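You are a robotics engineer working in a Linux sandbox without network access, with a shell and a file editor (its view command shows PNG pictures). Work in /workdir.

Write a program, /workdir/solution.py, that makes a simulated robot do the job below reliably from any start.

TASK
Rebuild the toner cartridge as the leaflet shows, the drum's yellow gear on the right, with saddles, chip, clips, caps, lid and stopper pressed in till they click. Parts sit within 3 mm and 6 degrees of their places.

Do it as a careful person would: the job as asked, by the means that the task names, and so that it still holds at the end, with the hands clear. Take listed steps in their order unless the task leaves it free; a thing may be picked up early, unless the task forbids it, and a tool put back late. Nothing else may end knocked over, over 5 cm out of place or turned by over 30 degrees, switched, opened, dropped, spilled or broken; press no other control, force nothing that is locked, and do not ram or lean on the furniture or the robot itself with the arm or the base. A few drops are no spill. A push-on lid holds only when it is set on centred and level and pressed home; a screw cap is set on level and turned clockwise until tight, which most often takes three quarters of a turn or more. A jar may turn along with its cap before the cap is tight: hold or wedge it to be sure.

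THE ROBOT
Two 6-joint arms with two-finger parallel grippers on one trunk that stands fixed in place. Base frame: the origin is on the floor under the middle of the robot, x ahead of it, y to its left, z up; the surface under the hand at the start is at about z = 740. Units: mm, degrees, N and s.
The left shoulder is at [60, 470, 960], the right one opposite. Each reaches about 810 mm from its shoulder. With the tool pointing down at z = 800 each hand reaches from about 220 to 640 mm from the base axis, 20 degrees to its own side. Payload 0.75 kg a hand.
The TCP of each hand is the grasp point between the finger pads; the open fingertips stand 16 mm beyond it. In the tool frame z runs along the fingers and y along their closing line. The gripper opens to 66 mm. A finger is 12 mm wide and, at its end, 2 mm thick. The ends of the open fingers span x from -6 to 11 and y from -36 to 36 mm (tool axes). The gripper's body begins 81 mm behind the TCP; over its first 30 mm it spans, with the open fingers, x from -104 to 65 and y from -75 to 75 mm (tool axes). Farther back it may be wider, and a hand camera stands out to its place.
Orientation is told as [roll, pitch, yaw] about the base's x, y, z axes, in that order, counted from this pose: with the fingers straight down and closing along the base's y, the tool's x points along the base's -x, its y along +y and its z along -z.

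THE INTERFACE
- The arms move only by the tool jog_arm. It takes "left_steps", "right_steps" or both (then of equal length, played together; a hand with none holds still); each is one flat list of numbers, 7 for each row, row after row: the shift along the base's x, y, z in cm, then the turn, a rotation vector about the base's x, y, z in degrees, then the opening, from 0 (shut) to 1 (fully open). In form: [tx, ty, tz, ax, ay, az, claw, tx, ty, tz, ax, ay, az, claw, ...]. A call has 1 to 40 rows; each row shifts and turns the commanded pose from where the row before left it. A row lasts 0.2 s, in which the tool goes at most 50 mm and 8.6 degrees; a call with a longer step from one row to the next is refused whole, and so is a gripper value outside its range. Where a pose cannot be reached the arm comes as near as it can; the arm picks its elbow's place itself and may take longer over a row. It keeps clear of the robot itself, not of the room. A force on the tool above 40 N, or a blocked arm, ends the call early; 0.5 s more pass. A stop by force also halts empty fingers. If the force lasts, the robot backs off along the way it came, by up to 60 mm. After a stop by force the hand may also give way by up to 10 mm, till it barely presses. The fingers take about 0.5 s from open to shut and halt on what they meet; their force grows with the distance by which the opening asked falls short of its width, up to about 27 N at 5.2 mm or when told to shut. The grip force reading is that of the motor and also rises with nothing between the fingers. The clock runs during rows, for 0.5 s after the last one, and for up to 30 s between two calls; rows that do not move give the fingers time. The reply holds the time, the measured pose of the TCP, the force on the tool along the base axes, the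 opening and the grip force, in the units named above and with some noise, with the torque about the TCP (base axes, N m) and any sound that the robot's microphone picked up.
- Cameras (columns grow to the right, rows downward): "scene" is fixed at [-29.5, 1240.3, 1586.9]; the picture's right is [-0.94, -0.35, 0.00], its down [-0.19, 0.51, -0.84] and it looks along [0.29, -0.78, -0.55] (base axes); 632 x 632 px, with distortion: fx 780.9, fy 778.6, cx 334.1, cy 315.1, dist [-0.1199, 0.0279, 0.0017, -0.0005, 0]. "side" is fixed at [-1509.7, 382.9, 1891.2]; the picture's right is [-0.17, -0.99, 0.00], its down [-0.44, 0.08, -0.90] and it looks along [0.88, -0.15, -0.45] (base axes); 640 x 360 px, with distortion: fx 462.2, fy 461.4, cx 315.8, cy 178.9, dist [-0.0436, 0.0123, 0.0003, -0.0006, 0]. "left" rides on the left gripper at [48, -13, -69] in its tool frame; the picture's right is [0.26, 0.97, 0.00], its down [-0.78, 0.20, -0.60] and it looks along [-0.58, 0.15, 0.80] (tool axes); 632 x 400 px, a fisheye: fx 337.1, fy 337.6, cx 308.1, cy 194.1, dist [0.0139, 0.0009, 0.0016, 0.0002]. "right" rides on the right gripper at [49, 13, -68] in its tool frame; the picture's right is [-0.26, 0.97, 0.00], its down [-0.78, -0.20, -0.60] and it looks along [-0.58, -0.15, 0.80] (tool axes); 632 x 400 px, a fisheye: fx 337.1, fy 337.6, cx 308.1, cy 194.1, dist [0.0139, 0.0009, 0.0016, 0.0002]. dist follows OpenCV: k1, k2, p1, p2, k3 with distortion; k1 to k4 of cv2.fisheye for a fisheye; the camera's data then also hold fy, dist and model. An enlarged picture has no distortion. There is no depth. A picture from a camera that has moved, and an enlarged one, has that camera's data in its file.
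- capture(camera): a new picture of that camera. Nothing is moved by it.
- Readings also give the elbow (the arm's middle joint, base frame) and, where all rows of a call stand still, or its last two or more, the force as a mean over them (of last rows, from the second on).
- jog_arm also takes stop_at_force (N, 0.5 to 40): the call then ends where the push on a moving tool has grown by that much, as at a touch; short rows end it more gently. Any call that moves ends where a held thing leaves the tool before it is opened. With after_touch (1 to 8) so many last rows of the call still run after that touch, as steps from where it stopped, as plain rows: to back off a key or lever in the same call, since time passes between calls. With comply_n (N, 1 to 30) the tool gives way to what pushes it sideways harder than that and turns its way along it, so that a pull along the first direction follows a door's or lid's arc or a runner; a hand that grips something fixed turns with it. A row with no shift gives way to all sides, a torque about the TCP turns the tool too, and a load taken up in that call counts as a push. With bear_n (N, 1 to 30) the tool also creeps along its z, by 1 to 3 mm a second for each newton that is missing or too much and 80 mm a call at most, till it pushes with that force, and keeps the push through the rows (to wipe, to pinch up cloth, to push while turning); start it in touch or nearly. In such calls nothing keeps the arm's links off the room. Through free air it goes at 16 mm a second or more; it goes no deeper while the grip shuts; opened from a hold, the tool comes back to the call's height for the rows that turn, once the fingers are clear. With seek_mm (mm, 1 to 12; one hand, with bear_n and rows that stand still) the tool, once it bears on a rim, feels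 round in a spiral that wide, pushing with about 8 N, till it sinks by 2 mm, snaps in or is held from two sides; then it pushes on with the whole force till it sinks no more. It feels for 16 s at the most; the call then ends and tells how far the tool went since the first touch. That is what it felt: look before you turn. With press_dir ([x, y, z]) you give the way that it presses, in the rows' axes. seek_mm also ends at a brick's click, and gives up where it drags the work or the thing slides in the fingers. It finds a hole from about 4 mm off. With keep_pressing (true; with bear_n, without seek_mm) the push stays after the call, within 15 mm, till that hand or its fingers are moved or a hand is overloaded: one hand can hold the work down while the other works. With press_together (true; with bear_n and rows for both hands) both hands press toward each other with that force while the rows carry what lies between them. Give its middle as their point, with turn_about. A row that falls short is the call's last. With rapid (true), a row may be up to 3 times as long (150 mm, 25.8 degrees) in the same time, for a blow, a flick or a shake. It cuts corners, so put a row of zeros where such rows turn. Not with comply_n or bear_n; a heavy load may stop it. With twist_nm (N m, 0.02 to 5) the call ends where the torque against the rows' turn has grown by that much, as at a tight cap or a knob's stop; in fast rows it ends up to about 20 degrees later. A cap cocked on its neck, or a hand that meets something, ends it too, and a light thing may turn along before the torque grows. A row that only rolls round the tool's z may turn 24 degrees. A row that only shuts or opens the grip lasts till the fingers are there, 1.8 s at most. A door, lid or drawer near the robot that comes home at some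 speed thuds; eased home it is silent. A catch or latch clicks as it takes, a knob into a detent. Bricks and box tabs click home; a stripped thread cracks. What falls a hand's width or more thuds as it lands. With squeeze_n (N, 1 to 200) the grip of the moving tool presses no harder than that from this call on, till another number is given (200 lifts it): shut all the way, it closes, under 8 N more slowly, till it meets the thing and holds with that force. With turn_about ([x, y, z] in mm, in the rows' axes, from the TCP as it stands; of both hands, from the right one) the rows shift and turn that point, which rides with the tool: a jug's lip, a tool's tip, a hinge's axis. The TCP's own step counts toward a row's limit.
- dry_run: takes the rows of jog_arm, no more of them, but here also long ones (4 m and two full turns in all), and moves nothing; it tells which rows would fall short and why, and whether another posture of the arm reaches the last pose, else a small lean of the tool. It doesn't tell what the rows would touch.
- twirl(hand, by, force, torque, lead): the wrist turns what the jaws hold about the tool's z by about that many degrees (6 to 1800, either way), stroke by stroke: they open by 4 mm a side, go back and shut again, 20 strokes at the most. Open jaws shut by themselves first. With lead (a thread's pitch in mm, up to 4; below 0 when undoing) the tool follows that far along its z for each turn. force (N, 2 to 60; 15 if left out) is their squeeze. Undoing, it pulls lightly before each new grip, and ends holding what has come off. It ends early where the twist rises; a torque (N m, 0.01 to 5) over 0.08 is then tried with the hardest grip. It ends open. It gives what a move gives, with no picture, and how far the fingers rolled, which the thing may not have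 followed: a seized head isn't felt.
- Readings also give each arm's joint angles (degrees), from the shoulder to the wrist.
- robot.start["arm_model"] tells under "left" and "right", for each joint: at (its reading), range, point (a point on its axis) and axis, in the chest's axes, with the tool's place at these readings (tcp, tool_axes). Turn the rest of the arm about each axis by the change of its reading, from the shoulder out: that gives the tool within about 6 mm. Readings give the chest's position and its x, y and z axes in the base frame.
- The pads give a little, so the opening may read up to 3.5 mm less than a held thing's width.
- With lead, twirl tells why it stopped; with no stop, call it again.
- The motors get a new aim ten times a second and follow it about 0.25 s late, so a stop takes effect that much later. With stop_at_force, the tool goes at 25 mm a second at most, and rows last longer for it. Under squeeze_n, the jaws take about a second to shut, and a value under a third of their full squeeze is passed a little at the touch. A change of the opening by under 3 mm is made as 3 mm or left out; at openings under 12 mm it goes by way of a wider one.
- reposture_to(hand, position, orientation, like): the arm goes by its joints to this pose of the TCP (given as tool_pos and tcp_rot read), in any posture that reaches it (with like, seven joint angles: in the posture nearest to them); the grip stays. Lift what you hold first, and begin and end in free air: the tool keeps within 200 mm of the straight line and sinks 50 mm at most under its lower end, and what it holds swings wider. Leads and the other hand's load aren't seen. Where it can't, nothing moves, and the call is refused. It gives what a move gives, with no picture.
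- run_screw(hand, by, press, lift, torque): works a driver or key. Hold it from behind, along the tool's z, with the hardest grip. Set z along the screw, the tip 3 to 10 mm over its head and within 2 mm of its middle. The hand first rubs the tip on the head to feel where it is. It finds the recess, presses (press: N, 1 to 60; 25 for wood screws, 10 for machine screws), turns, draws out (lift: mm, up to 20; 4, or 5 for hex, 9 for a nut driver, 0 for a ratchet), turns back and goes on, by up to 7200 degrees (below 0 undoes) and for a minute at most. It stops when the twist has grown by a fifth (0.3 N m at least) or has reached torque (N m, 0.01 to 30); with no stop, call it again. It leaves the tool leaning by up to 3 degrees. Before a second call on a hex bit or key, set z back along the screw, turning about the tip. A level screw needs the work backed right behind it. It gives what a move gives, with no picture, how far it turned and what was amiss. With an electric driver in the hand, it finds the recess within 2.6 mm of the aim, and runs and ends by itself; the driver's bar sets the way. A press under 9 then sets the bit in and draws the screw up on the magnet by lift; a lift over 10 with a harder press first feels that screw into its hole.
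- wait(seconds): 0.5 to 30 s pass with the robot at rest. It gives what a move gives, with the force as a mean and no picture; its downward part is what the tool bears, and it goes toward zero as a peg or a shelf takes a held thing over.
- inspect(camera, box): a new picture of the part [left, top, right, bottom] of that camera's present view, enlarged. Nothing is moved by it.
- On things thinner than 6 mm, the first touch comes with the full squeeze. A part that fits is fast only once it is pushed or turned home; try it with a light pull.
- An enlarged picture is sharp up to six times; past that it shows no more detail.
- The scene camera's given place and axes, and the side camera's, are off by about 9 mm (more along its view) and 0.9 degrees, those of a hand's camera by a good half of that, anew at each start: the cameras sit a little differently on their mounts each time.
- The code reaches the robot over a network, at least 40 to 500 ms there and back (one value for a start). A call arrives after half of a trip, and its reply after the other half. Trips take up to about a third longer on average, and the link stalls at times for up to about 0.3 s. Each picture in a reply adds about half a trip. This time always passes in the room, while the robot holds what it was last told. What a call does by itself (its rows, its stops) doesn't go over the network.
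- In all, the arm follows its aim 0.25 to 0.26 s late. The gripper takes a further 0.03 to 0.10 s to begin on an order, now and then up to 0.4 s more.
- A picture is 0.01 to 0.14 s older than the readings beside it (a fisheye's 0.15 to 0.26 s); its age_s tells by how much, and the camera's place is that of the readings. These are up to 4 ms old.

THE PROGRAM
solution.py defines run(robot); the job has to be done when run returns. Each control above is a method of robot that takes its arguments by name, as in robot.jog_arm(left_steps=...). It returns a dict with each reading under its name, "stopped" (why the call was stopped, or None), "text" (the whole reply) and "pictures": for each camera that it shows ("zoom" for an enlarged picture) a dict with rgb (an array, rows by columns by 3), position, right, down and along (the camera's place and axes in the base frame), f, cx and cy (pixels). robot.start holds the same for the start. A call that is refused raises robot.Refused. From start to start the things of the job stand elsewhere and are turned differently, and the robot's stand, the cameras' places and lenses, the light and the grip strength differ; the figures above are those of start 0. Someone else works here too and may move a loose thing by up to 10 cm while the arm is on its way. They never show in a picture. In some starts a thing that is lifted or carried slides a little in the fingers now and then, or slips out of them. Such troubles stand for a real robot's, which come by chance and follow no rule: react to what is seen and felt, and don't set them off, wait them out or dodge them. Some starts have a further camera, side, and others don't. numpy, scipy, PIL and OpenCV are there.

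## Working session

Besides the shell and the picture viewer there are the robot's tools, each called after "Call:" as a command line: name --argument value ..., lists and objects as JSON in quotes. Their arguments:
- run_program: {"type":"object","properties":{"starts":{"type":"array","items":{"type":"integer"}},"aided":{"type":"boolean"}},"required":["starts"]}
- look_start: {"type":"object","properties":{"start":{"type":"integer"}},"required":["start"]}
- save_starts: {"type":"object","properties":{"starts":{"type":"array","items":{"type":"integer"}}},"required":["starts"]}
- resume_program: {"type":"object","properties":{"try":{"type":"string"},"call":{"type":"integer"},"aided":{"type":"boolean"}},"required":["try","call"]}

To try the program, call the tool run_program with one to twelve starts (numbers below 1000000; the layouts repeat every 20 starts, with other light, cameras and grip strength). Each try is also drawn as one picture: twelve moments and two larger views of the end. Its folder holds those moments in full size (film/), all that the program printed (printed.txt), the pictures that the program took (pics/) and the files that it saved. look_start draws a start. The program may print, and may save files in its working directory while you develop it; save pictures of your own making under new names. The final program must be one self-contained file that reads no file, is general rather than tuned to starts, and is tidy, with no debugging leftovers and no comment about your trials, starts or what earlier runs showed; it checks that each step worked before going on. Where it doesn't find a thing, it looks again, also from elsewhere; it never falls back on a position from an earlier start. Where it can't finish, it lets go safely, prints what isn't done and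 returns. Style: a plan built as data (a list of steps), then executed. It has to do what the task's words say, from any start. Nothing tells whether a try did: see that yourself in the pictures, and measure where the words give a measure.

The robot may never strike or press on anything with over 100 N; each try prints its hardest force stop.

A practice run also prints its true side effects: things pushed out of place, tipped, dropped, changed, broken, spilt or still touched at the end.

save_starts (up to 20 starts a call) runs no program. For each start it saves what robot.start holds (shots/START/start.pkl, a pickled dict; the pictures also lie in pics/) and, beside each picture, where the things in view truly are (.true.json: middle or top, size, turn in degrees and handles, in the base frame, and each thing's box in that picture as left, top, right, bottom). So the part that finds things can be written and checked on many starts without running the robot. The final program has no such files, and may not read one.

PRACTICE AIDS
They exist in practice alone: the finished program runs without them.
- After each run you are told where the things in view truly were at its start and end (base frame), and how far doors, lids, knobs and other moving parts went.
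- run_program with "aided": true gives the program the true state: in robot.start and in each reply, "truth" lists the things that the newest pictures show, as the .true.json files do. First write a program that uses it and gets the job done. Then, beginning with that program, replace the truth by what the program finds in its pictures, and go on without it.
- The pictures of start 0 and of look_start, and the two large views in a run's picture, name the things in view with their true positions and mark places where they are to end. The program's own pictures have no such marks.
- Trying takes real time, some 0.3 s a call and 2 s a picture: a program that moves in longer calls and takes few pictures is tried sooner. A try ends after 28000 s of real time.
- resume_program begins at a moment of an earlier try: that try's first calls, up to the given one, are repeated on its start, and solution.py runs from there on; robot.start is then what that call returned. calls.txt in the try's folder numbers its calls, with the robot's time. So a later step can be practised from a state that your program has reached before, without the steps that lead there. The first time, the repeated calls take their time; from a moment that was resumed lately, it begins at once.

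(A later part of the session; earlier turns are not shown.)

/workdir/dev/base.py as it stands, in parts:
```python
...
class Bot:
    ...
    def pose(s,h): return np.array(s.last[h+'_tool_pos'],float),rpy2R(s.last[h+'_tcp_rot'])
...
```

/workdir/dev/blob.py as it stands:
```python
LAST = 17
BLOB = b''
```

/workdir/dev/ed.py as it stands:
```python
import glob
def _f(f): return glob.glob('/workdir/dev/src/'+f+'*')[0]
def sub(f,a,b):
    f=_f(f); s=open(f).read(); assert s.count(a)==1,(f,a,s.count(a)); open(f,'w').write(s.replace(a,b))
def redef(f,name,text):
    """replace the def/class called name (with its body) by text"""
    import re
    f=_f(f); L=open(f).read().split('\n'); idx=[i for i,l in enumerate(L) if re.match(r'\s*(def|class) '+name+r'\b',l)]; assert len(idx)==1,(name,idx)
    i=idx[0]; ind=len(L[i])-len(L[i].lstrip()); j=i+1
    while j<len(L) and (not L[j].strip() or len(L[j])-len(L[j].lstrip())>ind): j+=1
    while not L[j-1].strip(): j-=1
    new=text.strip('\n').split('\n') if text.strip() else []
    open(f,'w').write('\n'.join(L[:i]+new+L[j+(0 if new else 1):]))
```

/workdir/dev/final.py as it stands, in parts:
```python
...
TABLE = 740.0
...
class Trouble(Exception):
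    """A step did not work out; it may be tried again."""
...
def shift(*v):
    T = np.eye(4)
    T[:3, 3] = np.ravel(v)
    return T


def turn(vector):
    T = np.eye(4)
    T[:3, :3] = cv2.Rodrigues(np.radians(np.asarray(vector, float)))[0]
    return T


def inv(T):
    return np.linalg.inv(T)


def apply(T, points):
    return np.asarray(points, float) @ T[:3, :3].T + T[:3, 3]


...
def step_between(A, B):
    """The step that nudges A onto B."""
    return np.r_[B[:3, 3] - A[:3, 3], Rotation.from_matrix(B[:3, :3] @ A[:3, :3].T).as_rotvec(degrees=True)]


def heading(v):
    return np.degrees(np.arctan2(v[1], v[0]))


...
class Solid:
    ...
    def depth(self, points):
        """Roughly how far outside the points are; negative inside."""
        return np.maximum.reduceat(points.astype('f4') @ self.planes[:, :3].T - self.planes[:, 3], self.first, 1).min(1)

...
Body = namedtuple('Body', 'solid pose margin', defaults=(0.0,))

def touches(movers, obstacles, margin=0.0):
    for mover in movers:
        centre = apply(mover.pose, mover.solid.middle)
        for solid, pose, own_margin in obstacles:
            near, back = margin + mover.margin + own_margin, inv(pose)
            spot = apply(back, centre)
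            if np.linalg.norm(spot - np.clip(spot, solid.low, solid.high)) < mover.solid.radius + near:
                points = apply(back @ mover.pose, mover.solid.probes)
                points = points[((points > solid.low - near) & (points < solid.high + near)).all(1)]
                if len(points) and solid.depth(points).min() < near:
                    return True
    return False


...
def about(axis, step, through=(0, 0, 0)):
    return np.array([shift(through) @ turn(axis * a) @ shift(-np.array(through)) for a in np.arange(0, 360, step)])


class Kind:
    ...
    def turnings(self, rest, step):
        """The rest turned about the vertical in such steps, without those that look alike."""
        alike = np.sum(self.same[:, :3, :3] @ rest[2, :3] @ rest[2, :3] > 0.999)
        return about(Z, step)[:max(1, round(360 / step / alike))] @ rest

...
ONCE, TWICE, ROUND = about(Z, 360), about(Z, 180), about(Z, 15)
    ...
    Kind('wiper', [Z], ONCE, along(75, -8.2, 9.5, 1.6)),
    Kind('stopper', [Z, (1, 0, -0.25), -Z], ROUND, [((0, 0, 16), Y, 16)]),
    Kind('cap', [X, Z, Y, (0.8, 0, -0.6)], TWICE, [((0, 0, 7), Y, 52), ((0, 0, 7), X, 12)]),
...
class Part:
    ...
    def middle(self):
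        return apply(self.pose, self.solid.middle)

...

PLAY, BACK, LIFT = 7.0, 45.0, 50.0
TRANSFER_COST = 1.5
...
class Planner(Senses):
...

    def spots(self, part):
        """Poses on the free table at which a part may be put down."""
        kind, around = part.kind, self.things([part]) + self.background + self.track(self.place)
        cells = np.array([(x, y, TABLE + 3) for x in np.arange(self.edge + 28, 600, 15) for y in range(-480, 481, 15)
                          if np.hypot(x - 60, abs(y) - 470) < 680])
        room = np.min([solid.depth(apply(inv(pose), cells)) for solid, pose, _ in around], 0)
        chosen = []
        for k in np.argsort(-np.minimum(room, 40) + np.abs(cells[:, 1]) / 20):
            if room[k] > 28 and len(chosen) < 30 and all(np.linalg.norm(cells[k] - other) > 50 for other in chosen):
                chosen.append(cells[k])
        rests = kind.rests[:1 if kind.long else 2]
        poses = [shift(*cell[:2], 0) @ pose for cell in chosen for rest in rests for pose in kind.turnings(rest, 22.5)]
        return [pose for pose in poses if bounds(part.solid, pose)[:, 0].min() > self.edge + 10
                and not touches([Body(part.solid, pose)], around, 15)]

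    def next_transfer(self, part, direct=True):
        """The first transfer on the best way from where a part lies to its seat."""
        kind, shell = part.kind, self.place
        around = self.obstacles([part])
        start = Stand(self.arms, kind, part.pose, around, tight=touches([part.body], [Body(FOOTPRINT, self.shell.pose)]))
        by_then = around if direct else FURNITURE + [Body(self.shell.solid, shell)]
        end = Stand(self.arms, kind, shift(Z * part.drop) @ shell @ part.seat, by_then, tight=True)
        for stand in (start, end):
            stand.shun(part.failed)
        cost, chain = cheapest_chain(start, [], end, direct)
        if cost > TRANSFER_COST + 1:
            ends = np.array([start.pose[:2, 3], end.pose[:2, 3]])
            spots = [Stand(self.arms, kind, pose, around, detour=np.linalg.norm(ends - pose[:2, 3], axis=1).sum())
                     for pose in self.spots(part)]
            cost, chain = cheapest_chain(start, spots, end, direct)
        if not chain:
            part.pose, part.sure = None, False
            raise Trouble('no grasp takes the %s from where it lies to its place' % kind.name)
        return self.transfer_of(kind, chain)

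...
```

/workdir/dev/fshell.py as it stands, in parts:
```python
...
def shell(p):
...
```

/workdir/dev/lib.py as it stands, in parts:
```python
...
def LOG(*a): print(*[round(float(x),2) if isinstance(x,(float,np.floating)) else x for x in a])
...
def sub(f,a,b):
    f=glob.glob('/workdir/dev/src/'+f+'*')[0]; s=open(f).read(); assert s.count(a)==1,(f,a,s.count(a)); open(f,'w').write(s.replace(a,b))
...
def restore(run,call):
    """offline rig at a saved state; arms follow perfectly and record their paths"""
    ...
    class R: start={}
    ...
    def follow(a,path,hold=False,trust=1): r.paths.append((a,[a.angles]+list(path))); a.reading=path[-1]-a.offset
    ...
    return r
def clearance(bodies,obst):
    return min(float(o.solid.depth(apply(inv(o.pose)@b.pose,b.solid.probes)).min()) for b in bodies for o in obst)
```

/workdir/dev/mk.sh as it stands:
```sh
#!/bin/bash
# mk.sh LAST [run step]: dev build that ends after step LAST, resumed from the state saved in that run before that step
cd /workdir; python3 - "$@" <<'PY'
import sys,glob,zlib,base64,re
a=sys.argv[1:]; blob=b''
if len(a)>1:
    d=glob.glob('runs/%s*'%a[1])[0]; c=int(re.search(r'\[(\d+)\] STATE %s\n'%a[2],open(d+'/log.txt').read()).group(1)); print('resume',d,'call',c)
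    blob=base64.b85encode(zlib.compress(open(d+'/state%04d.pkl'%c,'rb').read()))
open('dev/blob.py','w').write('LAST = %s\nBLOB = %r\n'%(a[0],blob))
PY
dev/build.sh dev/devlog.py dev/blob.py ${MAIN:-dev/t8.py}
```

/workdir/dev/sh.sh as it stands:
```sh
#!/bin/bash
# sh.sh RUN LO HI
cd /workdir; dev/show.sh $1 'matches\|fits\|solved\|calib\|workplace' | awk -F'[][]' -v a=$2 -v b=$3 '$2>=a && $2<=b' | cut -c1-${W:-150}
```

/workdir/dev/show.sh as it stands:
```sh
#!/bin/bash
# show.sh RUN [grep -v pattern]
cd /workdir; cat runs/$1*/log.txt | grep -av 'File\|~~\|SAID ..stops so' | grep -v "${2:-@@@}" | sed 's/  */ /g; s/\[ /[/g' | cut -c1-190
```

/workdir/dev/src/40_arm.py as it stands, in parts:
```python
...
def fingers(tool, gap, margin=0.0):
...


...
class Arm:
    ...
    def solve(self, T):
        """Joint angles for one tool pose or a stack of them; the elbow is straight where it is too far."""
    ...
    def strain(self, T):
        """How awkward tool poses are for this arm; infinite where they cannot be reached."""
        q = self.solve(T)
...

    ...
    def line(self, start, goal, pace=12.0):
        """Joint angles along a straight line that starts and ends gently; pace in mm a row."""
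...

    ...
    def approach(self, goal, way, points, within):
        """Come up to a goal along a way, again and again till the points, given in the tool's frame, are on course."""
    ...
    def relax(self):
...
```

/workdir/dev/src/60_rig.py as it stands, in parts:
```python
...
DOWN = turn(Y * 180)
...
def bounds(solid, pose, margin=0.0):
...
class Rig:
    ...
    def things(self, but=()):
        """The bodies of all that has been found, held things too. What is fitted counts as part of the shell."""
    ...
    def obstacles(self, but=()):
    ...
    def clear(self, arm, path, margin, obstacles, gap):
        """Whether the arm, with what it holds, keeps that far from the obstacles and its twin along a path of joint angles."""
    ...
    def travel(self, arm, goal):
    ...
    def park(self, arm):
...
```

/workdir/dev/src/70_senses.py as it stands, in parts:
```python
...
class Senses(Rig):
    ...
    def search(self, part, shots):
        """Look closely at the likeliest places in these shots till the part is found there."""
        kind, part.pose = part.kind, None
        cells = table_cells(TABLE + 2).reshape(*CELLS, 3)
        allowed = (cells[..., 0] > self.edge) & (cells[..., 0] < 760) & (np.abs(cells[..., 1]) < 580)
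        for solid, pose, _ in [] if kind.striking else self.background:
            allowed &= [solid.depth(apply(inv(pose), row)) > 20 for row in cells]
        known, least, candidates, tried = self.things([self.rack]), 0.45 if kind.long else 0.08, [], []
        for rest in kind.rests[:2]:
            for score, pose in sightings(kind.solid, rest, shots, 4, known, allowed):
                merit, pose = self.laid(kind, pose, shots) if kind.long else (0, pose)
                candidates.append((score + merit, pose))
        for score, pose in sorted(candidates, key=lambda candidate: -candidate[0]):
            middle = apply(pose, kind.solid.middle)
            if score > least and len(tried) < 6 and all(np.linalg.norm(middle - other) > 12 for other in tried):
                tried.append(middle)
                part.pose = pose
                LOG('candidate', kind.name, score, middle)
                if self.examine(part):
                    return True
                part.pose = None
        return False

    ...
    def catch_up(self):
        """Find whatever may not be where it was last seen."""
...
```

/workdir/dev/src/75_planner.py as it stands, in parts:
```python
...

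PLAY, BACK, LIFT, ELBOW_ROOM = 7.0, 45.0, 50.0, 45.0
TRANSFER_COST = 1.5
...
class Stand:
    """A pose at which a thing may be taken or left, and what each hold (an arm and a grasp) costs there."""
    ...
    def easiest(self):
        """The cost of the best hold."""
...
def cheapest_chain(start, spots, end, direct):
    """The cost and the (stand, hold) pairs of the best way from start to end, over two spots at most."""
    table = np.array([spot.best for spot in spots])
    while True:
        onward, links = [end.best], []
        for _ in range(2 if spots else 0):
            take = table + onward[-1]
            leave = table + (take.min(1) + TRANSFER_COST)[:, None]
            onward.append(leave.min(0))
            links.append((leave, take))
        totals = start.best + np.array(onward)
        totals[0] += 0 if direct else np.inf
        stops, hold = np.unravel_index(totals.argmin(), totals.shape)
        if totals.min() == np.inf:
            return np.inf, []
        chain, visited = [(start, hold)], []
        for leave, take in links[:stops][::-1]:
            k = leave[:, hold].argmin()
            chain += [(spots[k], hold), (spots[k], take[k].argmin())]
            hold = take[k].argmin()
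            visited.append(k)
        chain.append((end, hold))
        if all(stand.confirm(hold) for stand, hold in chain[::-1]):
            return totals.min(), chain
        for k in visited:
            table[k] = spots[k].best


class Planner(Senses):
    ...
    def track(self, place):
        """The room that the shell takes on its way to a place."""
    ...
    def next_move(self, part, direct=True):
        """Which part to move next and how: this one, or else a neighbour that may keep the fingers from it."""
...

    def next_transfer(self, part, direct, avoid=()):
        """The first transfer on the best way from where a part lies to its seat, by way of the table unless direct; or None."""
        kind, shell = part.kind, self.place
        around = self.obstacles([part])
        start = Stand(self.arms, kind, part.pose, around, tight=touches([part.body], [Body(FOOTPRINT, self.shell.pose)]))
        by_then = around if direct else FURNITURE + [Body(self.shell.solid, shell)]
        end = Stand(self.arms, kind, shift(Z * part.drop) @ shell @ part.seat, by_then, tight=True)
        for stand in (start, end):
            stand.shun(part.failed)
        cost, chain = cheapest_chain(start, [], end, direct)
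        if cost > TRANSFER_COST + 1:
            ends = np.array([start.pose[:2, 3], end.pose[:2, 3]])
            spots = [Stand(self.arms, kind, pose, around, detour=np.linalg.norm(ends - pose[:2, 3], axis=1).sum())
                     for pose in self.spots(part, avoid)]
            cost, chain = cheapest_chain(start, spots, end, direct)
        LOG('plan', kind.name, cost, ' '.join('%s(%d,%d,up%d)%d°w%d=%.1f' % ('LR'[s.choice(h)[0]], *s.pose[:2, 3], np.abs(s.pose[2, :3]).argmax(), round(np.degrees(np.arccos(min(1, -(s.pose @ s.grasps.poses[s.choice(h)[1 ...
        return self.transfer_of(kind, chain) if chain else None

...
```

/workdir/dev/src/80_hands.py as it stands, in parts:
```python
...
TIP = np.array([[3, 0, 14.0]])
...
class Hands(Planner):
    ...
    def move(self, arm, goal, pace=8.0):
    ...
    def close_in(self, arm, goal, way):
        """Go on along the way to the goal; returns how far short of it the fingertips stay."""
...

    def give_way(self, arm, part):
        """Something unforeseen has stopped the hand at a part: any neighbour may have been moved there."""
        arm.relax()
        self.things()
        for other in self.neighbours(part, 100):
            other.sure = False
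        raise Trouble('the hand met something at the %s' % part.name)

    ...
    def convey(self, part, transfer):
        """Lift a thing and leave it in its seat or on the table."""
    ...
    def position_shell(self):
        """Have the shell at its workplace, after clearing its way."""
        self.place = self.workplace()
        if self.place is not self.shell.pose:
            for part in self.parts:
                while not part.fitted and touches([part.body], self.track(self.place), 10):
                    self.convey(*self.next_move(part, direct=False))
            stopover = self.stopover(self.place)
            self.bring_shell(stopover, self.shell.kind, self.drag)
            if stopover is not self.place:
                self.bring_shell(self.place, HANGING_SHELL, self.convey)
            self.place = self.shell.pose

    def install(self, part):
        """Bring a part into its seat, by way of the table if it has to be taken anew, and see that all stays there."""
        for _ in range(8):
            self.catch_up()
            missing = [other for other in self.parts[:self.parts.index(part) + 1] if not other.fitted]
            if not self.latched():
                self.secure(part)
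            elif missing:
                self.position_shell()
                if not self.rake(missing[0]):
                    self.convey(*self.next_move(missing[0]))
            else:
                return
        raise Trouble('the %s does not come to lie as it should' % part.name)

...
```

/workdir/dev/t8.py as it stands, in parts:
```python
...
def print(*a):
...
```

```bash
cd /workdir; export OMP_NUM_THREADS=1 OPENBLAS_NUM_THREADS=1; python3 - <<'E'
exec(open('/workdir/dev/ed.py').read())
redef('75','spots','''
    def spots(self, part):
        """Poses on the free table at which a part may be put down."""
        kind, around = part.kind, self.things([part]) + self.background + self.track(self.place)
        cells = np.array([(x, y, TABLE + 3) for x in np.arange(self.edge + 28, 600, 15) for y in range(-480, 481, 15)
                          if np.hypot(x - 60, abs(y) - 470) < 680])
        room, chosen = clearance(cells, around), []
        for k in np.argsort(-np.minimum(room, 40) + np.abs(cells[:, 1]) / 20):
            if room[k] > 28 and len(chosen) < 30 and all(np.linalg.norm(cells[k] - other) > 50 for other in chosen):
                chosen.append(cells[k])
        rests = kind.rests[:1 if kind.long else 2]
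        poses = [shift(*cell[:2], 0) @ pose for cell in chosen for rest in rests for pose in kind.turnings(rest, 22.5)]
        return [pose for pose in poses if self.free(part, pose, around, 15)]

    def free(self, part, pose, around, margin):
        """Whether a part would lie well within the table's edge there, and clear of the things around."""
        return bounds(part.solid, pose)[:, 0].min() > self.edge + 10 and not touches([Body(part.solid, pose)], around, margin)
''')
redef('75','next_move','')
redef('75','neighbours','')
sub('75',"def next_transfer(self, part, direct, avoid=()):","def next_transfer(self, part, direct):")
sub('75',"self.spots(part, avoid)","self.spots(part)")
sub('75',"PLAY, BACK, LIFT, ELBOW_ROOM = 7.0, 45.0, 50.0, 45.0","PLAY, BACK, LIFT = 7.0, 45.0, 50.0")
sub('20','''def touches(movers''','''def clearance(points, bodies):
    return np.min([solid.depth(apply(inv(pose), points)) for solid, pose, _ in bodies], 0)


def touches(movers''')
sub('70','''        for solid, pose, _ in [] if kind.striking else self.background:
            allowed &= [solid.depth(apply(inv(pose), row)) > 20 for row in cells]
''','''        if self.background and not kind.striking:
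            allowed &= [clearance(row, self.background) > 20 for row in cells]
''')
redef('80','give_way','''
    def doubt_around(self, part, within):
        """What lies so near a part will have to be looked at anew."""
        self.things()
        for other in self.parts:
            if other.pose is not None and touches([other.body], [part.body], within):
                other.sure = False

    def give_way(self, arm, part):
        """Something unforeseen has stopped the hand at a part: any neighbour may have been moved there."""
        arm.relax()
        self.doubt_around(part, 100)
        raise Trouble('the hand met something at the %s' % part.name)
''')
redef('80','rake','''
    def rake(self, part, ways):
        """Push a part over the table with the shut fingertips, the first of these ways that is free; whether that was done."""
        around, others = self.obstacles([part]), self.things([part]) + self.background
        for way, length, lean, yaw, arm in product(ways, (70, 40), (20, 30, 40, 0), TWICE, self.arms):
            behind = part.middle - way * (20 + ((part.middle - apply(part.pose, part.solid.corners)) @ way).max())
            hold = turn(np.cross(Z, way) * lean) @ turn(Z * heading(way)) @ yaw @ DOWN @ shift(-3, 0, -16)
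            start = shift(*behind[:2], TABLE + 2 + lean / 12) @ hold
            stroke = np.array([shift(way * far + Z * high) @ start
                               for far, high in ((0, LIFT), (0, 0), (length + 12, 0), (length, LIFT))])
            if (all(self.free(part, shift(way * far) @ part.pose, others, margin) for far, margin in ((length, 10), (20, 0)))
                    and arm.strain(stroke).max() < np.inf and self.clear(arm, list(arm.solve(stroke)), 1, around, 0)
                    and not touches(fingers(start, 0), [part.body], 2)):
                LOG('rake', part.name, way, length, lean, arm.hand)
                self.park(arm.twin)
                self.doubt_around(part, 15)
                arm.opening = 0
                self.travel(arm, stroke[3])
                self.move(arm, stroke[0])
                arm.approach(shift(Z * 12) @ start, -Z, TIP, 3)
                self.close_in(arm, start, -Z)
                arm.follow(arm.line(start, stroke[2], 4), trust=0)
                LOG('  raked', step_between(stroke[2], arm.tool))
                self.move(arm, stroke[3])
                part.pose = shift(way * length) @ part.pose
                return True
        return False

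    def forward(self, part, direct):
        """Bring a part one move nearer to its seat. A long flat one that is hard to get at is first drawn toward the robot,
        and any that the fingers cannot take where it lies is pushed into the open."""
        if part.kind.long and not part.kind.rolls and Stand(self.arms, part.kind, part.pose, self.obstacles([part])).easiest() > 4:
            if self.rake(part, [-np.sign(part.pose[0, 1]) * part.pose[:3, 1]]):
                return
        if transfer := self.next_transfer(part, direct):
            self.convey(part, transfer)
            return
        ways = about(Z, 30)[:, :3, 0]
        if not self.rake(part, ways[np.argsort(-clearance(part.middle + 55 * ways, self.things([part])))]):
            part.pose, part.sure = None, False
            raise Trouble('no grasp takes the %s from where it lies to its place' % part.name)
''')
sub('80','''                    self.convey(*self.next_move(part, direct=False))
''','''                    self.forward(part, direct=False)
                    self.catch_up()
''')
sub('80','''                if not self.rake(missing[0]):
                    self.convey(*self.next_move(missing[0]))
''','''                self.forward(missing[0], direct=True)
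''')
E
sed -i 's/^def clearance(bodies,obst)/def clearance_of(bodies,obst)/' dev/lib.py
cat > dev/t_r.py <<'E'
exec(open('/workdir/dev/lib.py').read())
r=restore('051_start108',386); r.place=r.shell.pose
for a in r.arms: a.approach=a.advance=lambda *x:None
r.close_in=lambda *a:0
r.convey=lambda p,t: print('convey',p.name)
for _ in range(2):
    t=time.time(); r.forward(r.parts[2],True); print(r.parts[2].middle,time.time()-t)
E
python3 dev/t_r.py 2>&1 | cut -c1-200; python3 dev/smoke.py x
```

```text
plan blue saddle inf 
rake blue saddle [ 0.87 -0.5   0.  ] 40 20 right
      fits route 820.0 0 0
      fits route 787.02 0 0
  raked [-0.  0.  0. -0. -0.  0.]
[312.29  44.12 746.  ] 21.300870895385742
plan blue saddle 6.2 L(305,41,up0)0°w14=0.1 L(269,147,up0)0°w14=0.2 L(269,147,up0)45°w14=1.9 L(380,-107,up2)45°w14=2.5
convey blue saddle
[312.29  44.12 746.  ] 2.888106107711792
```

```bash
cd /workdir; export OMP_NUM_THREADS=1 OPENBLAS_NUM_THREADS=1; python3 - <<'E'
exec(open('/workdir/dev/ed.py').read())
sub('80','''            for part in self.parts:
                while not part.fitted and''','''            for part in self.parts * 2:
                if not part.fitted and''')
E
dev/mk.sh 5 051_start108 4; python3 dev/smoke.py x
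```

```text
resume runs/051_start108 call 386
2166 solution.py
```

Call:
resume_program --try "051_start108" --call 386

```text
start 108: the program ran to its end; ended at 2008 s after 156 calls; force stops 0; side effects: none; picture: runs/052_start108/film.png
truly, at the start (base frame, mm): cartridge shell middle [553.0, -36.0, 763.0], turned -101.0 degrees; charge roller middle [444.0, 242.0, 762.0], turned -76.0 degrees; toner auger middle [494.0, 255.0, 763.0], turned -76.0 degrees; developer roller middle [545.0, 268.0, 763.0], turned -76.0 degrees; imaging drum middle [595.0, 281.0, 768.0], turned -76.0 degrees; drum wiper middle [357.0, -391.0, 746.0], turned -116.0 degrees; drum cover middle [650.0, -392.0, 745.0], turned -32.0 degrees; white roller saddle middle [302.0, 160.0, 746.0], turned 89.0 degrees; wiper clip middle [423.0, -83.0, 746.0], turned 166.0 degrees; bearing cap middle [303.0, 10.0, 746.0], turned -44.0 degrees; blue roller saddle middle [401.0, -18.0, 746.0], turned 24.0 degrees; wiper clip middle [337.0, -228.0, 746.0], turned 104.0 degrees; bearing cap middle [299.0, -99.0, 746.0], turned -126.0 degrees; counter chip middle [381.0, -86.0, 744.0], turned 132.0 degrees; hopper lid middle [460.0, -360.0, 750.0], turned -90.0 degrees; hopper stopper middle [320.0, -160.0, 750.0], turned 107.0 degrees
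truly, at the end (base frame, mm): cartridge shell middle [398.0, 1.0, 763.0], turned -91.0 degrees; charge roller middle [380.0, 1.0, 756.0], turned -91.0 degrees; toner auger middle [495.0, 255.0, 763.0], turned -76.0 degrees; developer roller middle [545.0, 268.0, 763.0], turned -76.0 degrees; imaging drum middle [597.0, 282.0, 768.0], turned -76.0 degrees; drum wiper middle [357.0, -391.0, 746.0], turned -116.0 degrees; drum cover middle [650.0, -392.0, 745.0], turned -32.0 degrees; white roller saddle middle [381.0, 109.0, 751.0], turned -91.0 degrees; wiper clip middle [393.0, -180.0, 746.0], turned 120.0 degrees; bearing cap middle [301.0, 85.0, 746.0], turned -45.0 degrees; blue roller saddle middle [378.0, -107.0, 751.0], turned 89.0 degrees; wiper clip middle [337.0, -228.0, 746.0], turned 104.0 degrees; bearing cap middle [299.0, -99.0, 746.0], turned -126.0 degrees; counter chip middle [339.0, 71.0, 755.0], turned -91.0 degrees; hopper lid middle [460.0, -360.0, 750.0], turned -90.0 degrees; hopper stopper middle [320.0, -160.0, 750.0], turned 107.0 degrees
The cartridge is rebuilt.
```

```bash
cd /workdir; W=170 dev/sh.sh 052_start108 386 470 | grep -v 'shell \[\|joint\|press' | head -50
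```

```text
[386] STEP 4 fit the blue saddle
[386] plan blue saddle inf 
[386] rake blue saddle [0.87 -0.5 0. ] 40 20 right
[392] approach 1 0.62
[393] close in -0.33 [-1.43 -1.56 -0.33]
[394] raked [-2.79 0.71 0.51 -0.26 0. 0.16]
[398] recognise blue saddle 1.38 0.29 [316.37 41.88 747. ] [0. 1. -0.] 125
[398] background {-280: 690, -250: 690, -220: 690, -190: 690, -160: 690, -130: 690, -100: 690, -70: 690, -40: 690, -10: 690, 20: 690, 50: 690, 80: 670, 110: 670}
[400] recognise cap 1.05 0.32 [303.63 85.85 746.39] [1. 0. -0.] 7
[400] background {-280: 690, -250: 690, -220: 690, -190: 690, -160: 690, -130: 690, -100: 690, -70: 690, -40: 690, -10: 690, 20: 690, 50: 690, 80: 670, 110: 670}
[400] plan blue saddle inf 
[400] rake blue saddle [-0. -1. 0.] 70 20 right
[403] approach 1 2.1
[404] close in -0.52 [-0.32 0.86 -0.52]
[405] raked [-0.23 1.98 1.82 0.33 -0.15 -0.04]
[409] recognise blue saddle 1.35 0.26 [316.9 -31.74 746.99] [0. 1. -0.] 103
[409] background {-280: 690, -250: 690, -220: 690, -190: 690, -160: 690, -130: 690, -100: 690, -70: 690, -40: 690, -10: 690, 20: 690, 50: 690, 80: 670, 110: 670}
[409] plan blue saddle inf 
[409] rake blue saddle [-0.87 0.5 0. ] 40 30 right
[412] approach 1 1.05
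[413] close in -0.02 [0.99 -1.22 -0.02]
[414] raked [2.57 -2.85 0.33 -0.69 -0.02 -0.12]
[418] recognise blue saddle 1.37 0.33 [280.79 -7.59 746.98] [0. 1. -0.] 105
[418] background {-280: 690, -250: 690, -220: 690, -190: 690, -160: 690, -130: 690, -100: 690, -70: 690, -40: 690, -10: 690, 20: 690, 50: 690, 80: 670, 110: 670}
[418] plan blue saddle inf 
[418] rake blue saddle [0.5 -0.87 0. ] 70 20 right
[421] approach 1 1.08
[422] close in 0.35 [0.11 1.14 0.35]
[423] raked [1.19 2.22 1.95 0.4 -0.23 0.23]
[427] recognise blue saddle 1.37 0.0 [318.25 -69.89 746.97] [-0. 1. 0.] -59
[429] recognise blue saddle 1.38 0.21 [319.09 -69.94 746.97] [0. 1. 0.] 121
[429] background {-280: 690, -250: 690, -220: 690, -190: 690, -160: 690, -130: 690, -100: 690, -70: 690, -40: 690, -10: 690, 20: 690, 50: 690, 80: 670, 110: 670}
[429] plan blue saddle inf 
[429] rake blue saddle [-0.5 0.87 0. ] 70 20 right
[433] approach 1 0.33
[434] close in -0.53 [-0.05 -0.68 -0.53]
[435] raked [2.69 -2.41 -0.15 -0.17 0.2 -0.16]
[439] recognise blue saddle 1.37 0.22 [284.16 -3.65 746.96] [-0. 1. -0.] 120
[439] background {-280: 690, -250: 690, -220: 690, -190: 690, -160: 690, -130: 690, -100: 690, -70: 690, -40: 690, -10: 690, 20: 690, 50: 690, 80: 670, 110: 670}
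[441] recognise cap 1.03 0.25 [299.94 -98.41 746.37] [1. -0. 0.] 58
[441] background {-280: 690, -250: 690, -220: 690, -190: 690, -160: 690, -130: 690, -100: 690, -70: 690, -40: 690, -10: 690, 20: 690, 50: 690, 80: 670, 110: 670}
[441] plan blue saddle 8.56 L(277,-7,up1)45°w12=2.0 L(306,180,up2)45°w12=1.6 L(306,180,up2)38°w14=1.0 L(380,-107,up2)38°w14=2.5
[446] last look blue saddle 1.31 [0.74 -2.54 0.51 0.04 -0.09 -0.06]
[446] take blue saddle left 24 [0.73 -2.56 0.54 0.04 -0.09 -0.06]
[448] approach 2 0.98
[450] close in -0.11 [0.14 -2.28 0.86]
[451] gripped 11.5 12 [-0.79 -1.56 0.37 -0.25 -0.24 0.3 ]
[453] in hand blue saddle 0.93 [-0.58 0.24 0.51 -1.11 0.62 -1.14] 11.5 True
[456] in hand blue saddle 0.98 [-0.01 -0.02 0.15 -0.12 0.29 0.03] 11.1 True
[457] approach 1 1.91
```

```bash
cd /workdir; export OMP_NUM_THREADS=1 OPENBLAS_NUM_THREADS=1; python3 - <<'E'
exec(open('/workdir/dev/ed.py').read())
sub('75','''        rests = kind.rests[:1 if kind.long else 2]
''','''        lying_so = [rest for rest in kind.rests[2:] if (kind.same[:, :3, :3] @ rest[2, :3] @ part.pose[2, :3]).max() > 0.95]
        rests = kind.rests[:1 if kind.long else 2] + lying_so
''')
sub('75',"over two spots at most","over three spots at most")
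sub('75',"range(2 if spots else 0)","range(3 if spots else 0)")
E
cat > dev/t_r.py <<'E'
exec(open('/workdir/dev/lib.py').read())
r=restore('051_start108',386); r.place=r.shell.pose
last=[]
def LOG(*a): last.append(a)
rng=np.random.default_rng(int(sys.argv[1]))
for p in r.parts:
    if not p.kind.long and not p.fitted: p.pose=None
for idx in ([2,9],[10,12])[int(sys.argv[1])%2]:
  p=r.parts[idx]
  for k,rest in enumerate(p.kind.rests):
    res=[]; t=time.time()
    while len(res)<7:
        p.pose=shift(rng.uniform(262,520),rng.uniform(-260,260),0)@turn(Z*rng.uniform(0,360))@rest
        if touches([p.body],r.things([p]),8): continue
        tr=r.next_transfer(p,True); res.append('%.0f'%last[-1][2]+('' if tr else str(p.middle[:2].astype(int))))
    print(p.name,k,' '.join(res),round(time.time()-t),flush=True)
  p.pose=None
E
(timeout 560 python3 dev/t_r.py 0 > /tmp/a0 2>&1 &  timeout 560 python3 dev/t_r.py 1 > /tmp/a1 2>&1; wait); cat /tmp/a0 /tmp/a1
```

```text
blue saddle 0 6 4 4 8 6 6 6 11
blue saddle 1 3 5 5 5 5 3 4 15
blue saddle 2 9 11 11 9 9 11 12 61
blue saddle 3 10 11 12 11 10 inf[489   5] 12 74
stopper 0 0 0 0 1 0 0 0 0
stopper 1 5 5 6 6 5 7 7 8
stopper 2 inf[ 409 -211] inf[281 -12] inf[502  95] inf[493  43] inf[399 162] inf[ 352 -171] inf[294 117] 6
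cap 0 6 4 3 5 3 5 4 4
cap 1 0 0 2 2 3 3 0 2
cap 2 4 6 6 3 4 6 6 9
cap 3 6 6 7 6 6 7 6 8
clip 0 0 0 0 1 1 0 1 0
clip 1 5 4 5 5 5 6 4 9
clip 2 9 8 8 8 9 8 8 29
```

```bash
cd /workdir; export OMP_NUM_THREADS=1 OPENBLAS_NUM_THREADS=1; python3 - <<'E'
exec(open('/workdir/dev/ed.py').read())
sub('30',"ROUND, [((0, 0, 16), Y, 16)]),","ROUND, [((0, 0, 16), Y, 16), ((0, 0, 2), Y, 14)]),")
E
sed -i 's/(\[2,9\],\[10,12\])/([9],[0])/' dev/t_r.py; sed -i 's/^r=restore.*/r=restore("051_start108",386); r.place=r.shell.pose; r.mark(r.parts[0],False)/' dev/t_r.py
(timeout 560 python3 dev/t_r.py 0 > /tmp/a0 2>&1 &  timeout 560 python3 dev/t_r.py 1 > /tmp/a1 2>&1; wait); cat /tmp/a0 /tmp/a1;  W=170 dev/sh.sh 051_start105 30 56 | head -40; W=170 dev/sh.sh 051_start109 700 720 | head -30
```

```text
stopper 0 1 1 0 1 1 0 1 0
stopper 1 6 5 5 6 6 6 6 8
stopper 2 8 8 8 8 8 8 8 9
chip 0 6 7 4 7 7 7 7 34
chip 1 2 0 0 0 2 2 2 1
chip 2 6 7 7 6 4 5 5 39
chip 3 10 9 12 12 12 12 10 105
[54] mount left 1.0 [0.16 -0.09 0.12]
[55] mount right 0.97 [0.05 0.01 0.06]
[700] press 20 [-0.58 -0.39 -2.09] [-1.2 0.9 20.8] 14.5
[701] SAID ['heard: snap']
[701] press 24 [-0.58 -0.3 -3.18] [0. 0.8 22.2] 14.5
[701] pressed True [0. -0.18 0.07 0. -0.18 0.07]
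[709] find shell 0.69 [0.72 -0.44 1.3 0.07 0.46 -0.21]
[709] STATE 12
[709] STEP 12 fit the cap
[709] plan cap 4.7 R(273,-127,up0)38°w52=1.1 R(400,119,up2)52°w52=3.6
[713] last look cap 1.01 [0.4 -0.88 0.22 -0.04 -0.03 -0.21]
[713] take cap right 61 [0.35 -0.92 0.24 -0.04 -0.03 -0.21]
[715] approach 2 0.58
[716] close in 6.17 [3.76 0.45 5.82]
[717] TROUBLE fit the cap: the fingers met something beside the cap
[720] STEP 12 fit the cap
```

```bash
cd /workdir; grep -a 'calib\|solved' runs/051_start105/log.txt | sed 's/array//g; s/  */ /g' | cut -c1-210 | sed -n '22,34p'; W=170 dev/sh.sh 051_start109 720 800 | grep -v 'shell \[\|joint\|press\|background' | head -40; grep -a '^71[0-7]' runs/051_start109/calls.txt | cut -c1-200
```

```text
[85] solved [([-0. , -0.02, -0.09, 3.14, -1.03, 1.58]), ([0., 0., 0., 0., 0., 0.])] 0.49 [0.3 0.13 0.12 0.13 0.06 0.05]
[88] calib left 0.74 [ 32.61 23.39 95.85 35.62 25.05 -154.77] [ 0.15 0.37 0.16 -0.04 0.02 0.2 ]
[88] solved [([-0. , 0. , -0.12, 3.13, -1.01, 1.57]), ([0., 0., 0., 0., 0., 0.])] 0.56 [0.31 0.17 0.12 0.11 0.05 0.08]
[91] calib left 0.69 [ 69.11 27.46 116.16 -117.57 51.07 -36.08] [ 0.87 0.43 -0.16 -0.28 -0.2 0.11]
[91] solved [([-0. , -0. , -0.11, 3.11, -1.04, 1.56]), ([0., 0., 0., 0., 0., 0.])] 0.76 [0.39 0.19 0.18 0.13 0.09 0.08]
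[94] calib left 0.72 [ 78.88 59.79 48.52 -69.91 87.85 -60.12] [-0.28 -0.09 -0.43 0.06 -0.12 0.08]
[94] solved [([-0. , -0.05, -0.05, 3.1 , -1.04, 1.58]), ([0., 0., 0., 0., 0., 0.])] 0.81 [0.39 0.19 0.19 0.13 0.09 0.08]
[100] calib right 0.66 [37.79 26.66 76.52 22.12 62.64 34.06] [10.04 16.5 9.21 3.44 0.75 -4.96]
[100] solved [([-0.12, -0.05, -0.05, 3.1 , -1.04, 1.58]), ([ 0.02, -0.03, 0.27, -2.54, 2.65, -3.82])] 0.83 [0.37 0.17 0.18 0.11 0.08 0.07]
[103] calib right 0.67 [ 68.86 41.04 65.18 -53.78 62.96 -147.25] [ 1.03 -2.62 -0.2 -0.35 -0.13 0.03]
[103] solved [([-0.12, -0.06, -0.04, 3.1 , -1.04, 1.56]), ([ 0.16, -0.01, 0.18, -2.62, 2.61, -3.49])] 0.84 [0.35 0.22 0.18 0.11 0.09 0.09]
[106] calib right 0.73 [ 68.1 41.41 62.78 -38.07 61.96 143.23] [ 0.83 -0.44 0.03 -0.19 -0.28 0.04]
[106] solved [([-0.17, -0.05, -0.04, 3.1 , -1.04, 1.56]), ([ 0.14, 0.03, 0.1 , -2.57, 2.6 , -3.54])] 0.84 [0.36 0.22 0.21 0.11 0.1 0.09]
[720] STEP 12 fit the cap
[723] find shell 0.66 [0.15 0.7 1.22 -0.06 0.35 0.01]
[725] recognise cap 0.99 0.23 [281.09 -134.95 746.59] [1. -0. 0.] 153
[725] plan cap 5.6 R(273,-128,up0)0°w52=0.1 R(287,-144,up0)0°w52=0.2 L(287,-144,up0)38°w52=1.5 L(400,119,up2)52°w52=2.3
[727] last look cap 1.17 [0.31 0.39 0.1 0.07 0.08 0.27]
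[727] take cap right 64 [0.35 0.41 0.09 0.07 0.08 0.27]
[731] approach 4 0.87
[732] close in -0.99 [-1.14 -1.54 -0.99]
[733] gripped 51.4 52 [-0.48 -0.74 -1.2 -0.3 0.08 -0.01]
[735] in hand cap 0.93 [-0.01 -0.07 -0.56 -0.04 -0.55 0.18] 51.4 True
[738] in hand cap 0.87 [0.04 -0. -0.04 -0.27 -0.14 -0.11] 51.4 True
[739] approach 1 1.76
[742] close in 2.47 [0.54 1.2 2.47]
[745] plan cap 3.62 L(287,-143,up0)38°w52=1.3 L(400,119,up2)52°w52=2.3
[750] last look cap 1.08 [0.92 -1.06 0.25 0.1 0.06 -0.01]
[750] take cap left 59 [0.94 -1.08 0.27 0.1 0.06 -0.01]
[752] approach 2 0.25
[753] close in -0.04 [1.58 0.37 -0.33]
[754] gripped 51.3 52 [1.26 -0.05 -0.32 0.19 0.01 0.14]
[756] in hand cap 0.87 [-1.01 0.18 0.63 0.1 1.2 -0.28] 51.3 True
[761] in hand cap 0.86 [0.02 -0.04 0.17 0.09 -0.96 -0.03] 51.3 True
[765] observer True [0.]
[768] in hand cap 0.8 [0.04 -0.04 -0.11 -0.52 -0.4 -0.16] 51.3 True
[771] approach 3 0.18
[772] down (0, 0) [0.31 -0.5 3.08 0.31 -0.5 3.08]
[774] SAID ['heard: snap']
[781] find shell 0.62 [-0.53 -0.96 0.96 0.03 0.47 -0.1 ]
[781] STATE 13
[781] STEP 13 fit the cap
[781] plan cap 0.5 R(393,-223,up2)0°w52=0.2 R(394,-135,up2)0°w52=0.2
[785] last look cap 0.01 [1.1 -0.47 0.04 0. 0. -0.97]
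[785] TROUBLE fit the cap: the cap is not where it was
[788] STEP 13 fit the cap
[791] find shell 0.62 [0.02 0.66 1.39 0.2 0.52 -0.02]
[793] recognise cap 0.02 0.01 [398.73 -229.02 746.4 ] [1. 0. 0.] 12
710 2314.9 s jog_arm
711 2320.7 s jog_arm
712 2328.1 s jog_arm
713 2328.2 s inspect
714 2331.8 s jog_arm
715 2334.4 s jog_arm
716 2337.4 s jog_arm
717 2338.5 s jog_arm
```

```bash
cd /workdir; grep -a 'calib\|solved' runs/051_start105/log.txt | sed 's/array//g; s/  */ /g' | cut -c1-210 | sed -n '1,20p'
```

```text
[0] STEP 0 calibrate the arms on the shell
[22] calib left 0.69 [48.53 24.93 74.63 4.76 75.07 16.12] [ 20.51 -45.46 -5.54 -2.08 -4.55 176.62]
[22] solved [([-0. , -0.05, -0.11, 2.93, -1.12, 0.44]), ([0., 0., 0., 0., 0., 0.])] 0.01 [0. 0. 0.01 0.05 0.02 0. ]
[25] calib left 0.66 [ 73.61 51.93 53.92 -53.29 67.06 -145.46] [ 4.26 1.78 2.43 0.87 -0.58 0.53]
[25] solved [([-0. , 0.04, -0.17, 3.15, -1.33, 1.34]), ([0., 0., 0., 0., 0., 0.])] 0.24 [0.2 0.11 0.06 0.08 0.09 0. ]
[28] calib left 0.68 [ 75.63 51.69 43.13 -36.82 73.61 143.6 ] [ 0.73 -1.46 0.06 -0.22 -0. -0.27]
[28] solved [([-0. , 0.15, -0.38, 3.16, -1.09, 1.44]), ([0., 0., 0., 0., 0., 0.])] 0.56 [0.18 0.35 0.06 0.07 0.04 0.11]
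[33] calib left 0.32 [ 29.13 39.93 79.81 61.67 46.72 140.83] [ 58.67 -28.3 -1.53 1.07 -0.84 0.09]
[38] calib left 0.18 [ 37.43 16.32 106.72 36.77 18.43 -153.29] [ 55.03 -36.05 -7.1 0.88 -4.73 6.59]
[43] calib left 0.24 [ 60.46 13.37 124.76 -115.56 28.32 -1.79] [ 58.33 -25.64 -2.07 4.13 -0.77 4.18]
[49] calib left 0.72 [ 29.02 21.9 123.36 112.23 49.52 -16.57] [57.77 3.88 1.68 -0.22 -0.56 0.42]
[49] solved [([-0. , -0.72, 0.37, -0.13, -0.46, 3.14]), ([0., 0., 0., 0., 0., 0.])] 33.98 [20.45 11.56 13.57 1.22 2.46 2.5 ]
[49] TROUBLE calibrate the arms on the shell: the shell has been moved
[51] STEP 0 calibrate the arms on the shell
[76] calib left 0.65 [42.86 35.12 61.88 19.9 66.36 41.52] [ 12.19 24.78 0.17 1.96 3.08 -174.23]
[76] solved [([-0. , -0.1 , -0.11, 2.71, -0.49, 1.27]), ([0., 0., 0., 0., 0., 0.])] 0.0 [0. 0. 0. 0.04 0.02 0. ]
[79] calib left 0.65 [ 62.74 34.31 69.08 -41.52 50.79 -139.35] [ 4.24 3.73 2.04 0.82 -0.65 0.89]
[79] solved [([-0. , -0.16, 0.18, 2.96, -1.12, 1.87]), ([0., 0., 0., 0., 0., 0.])] 0.2 [0.08 0.03 0.14 0.12 0.08 0.02]
[82] calib left 0.7 [ 63.29 25.99 89.28 -30.91 33.22 115.06] [ 0.39 -0.83 0.22 -0.3 -0.19 -0.23]
[82] solved [([-0. , -0.2 , 0.22, 3.05, -1.1 , 1.64]), ([0., 0., 0., 0., 0., 0.])] 0.34 [0.2 0.16 0.04 0.09 0.06 0.06]
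```

```bash
cd /workdir; export OMP_NUM_THREADS=1 OPENBLAS_NUM_THREADS=1; dev/mk.sh 17; python3 dev/smoke.py x; cp -r dev/src dev/src_v10
```

```text
2167 solution.py
```

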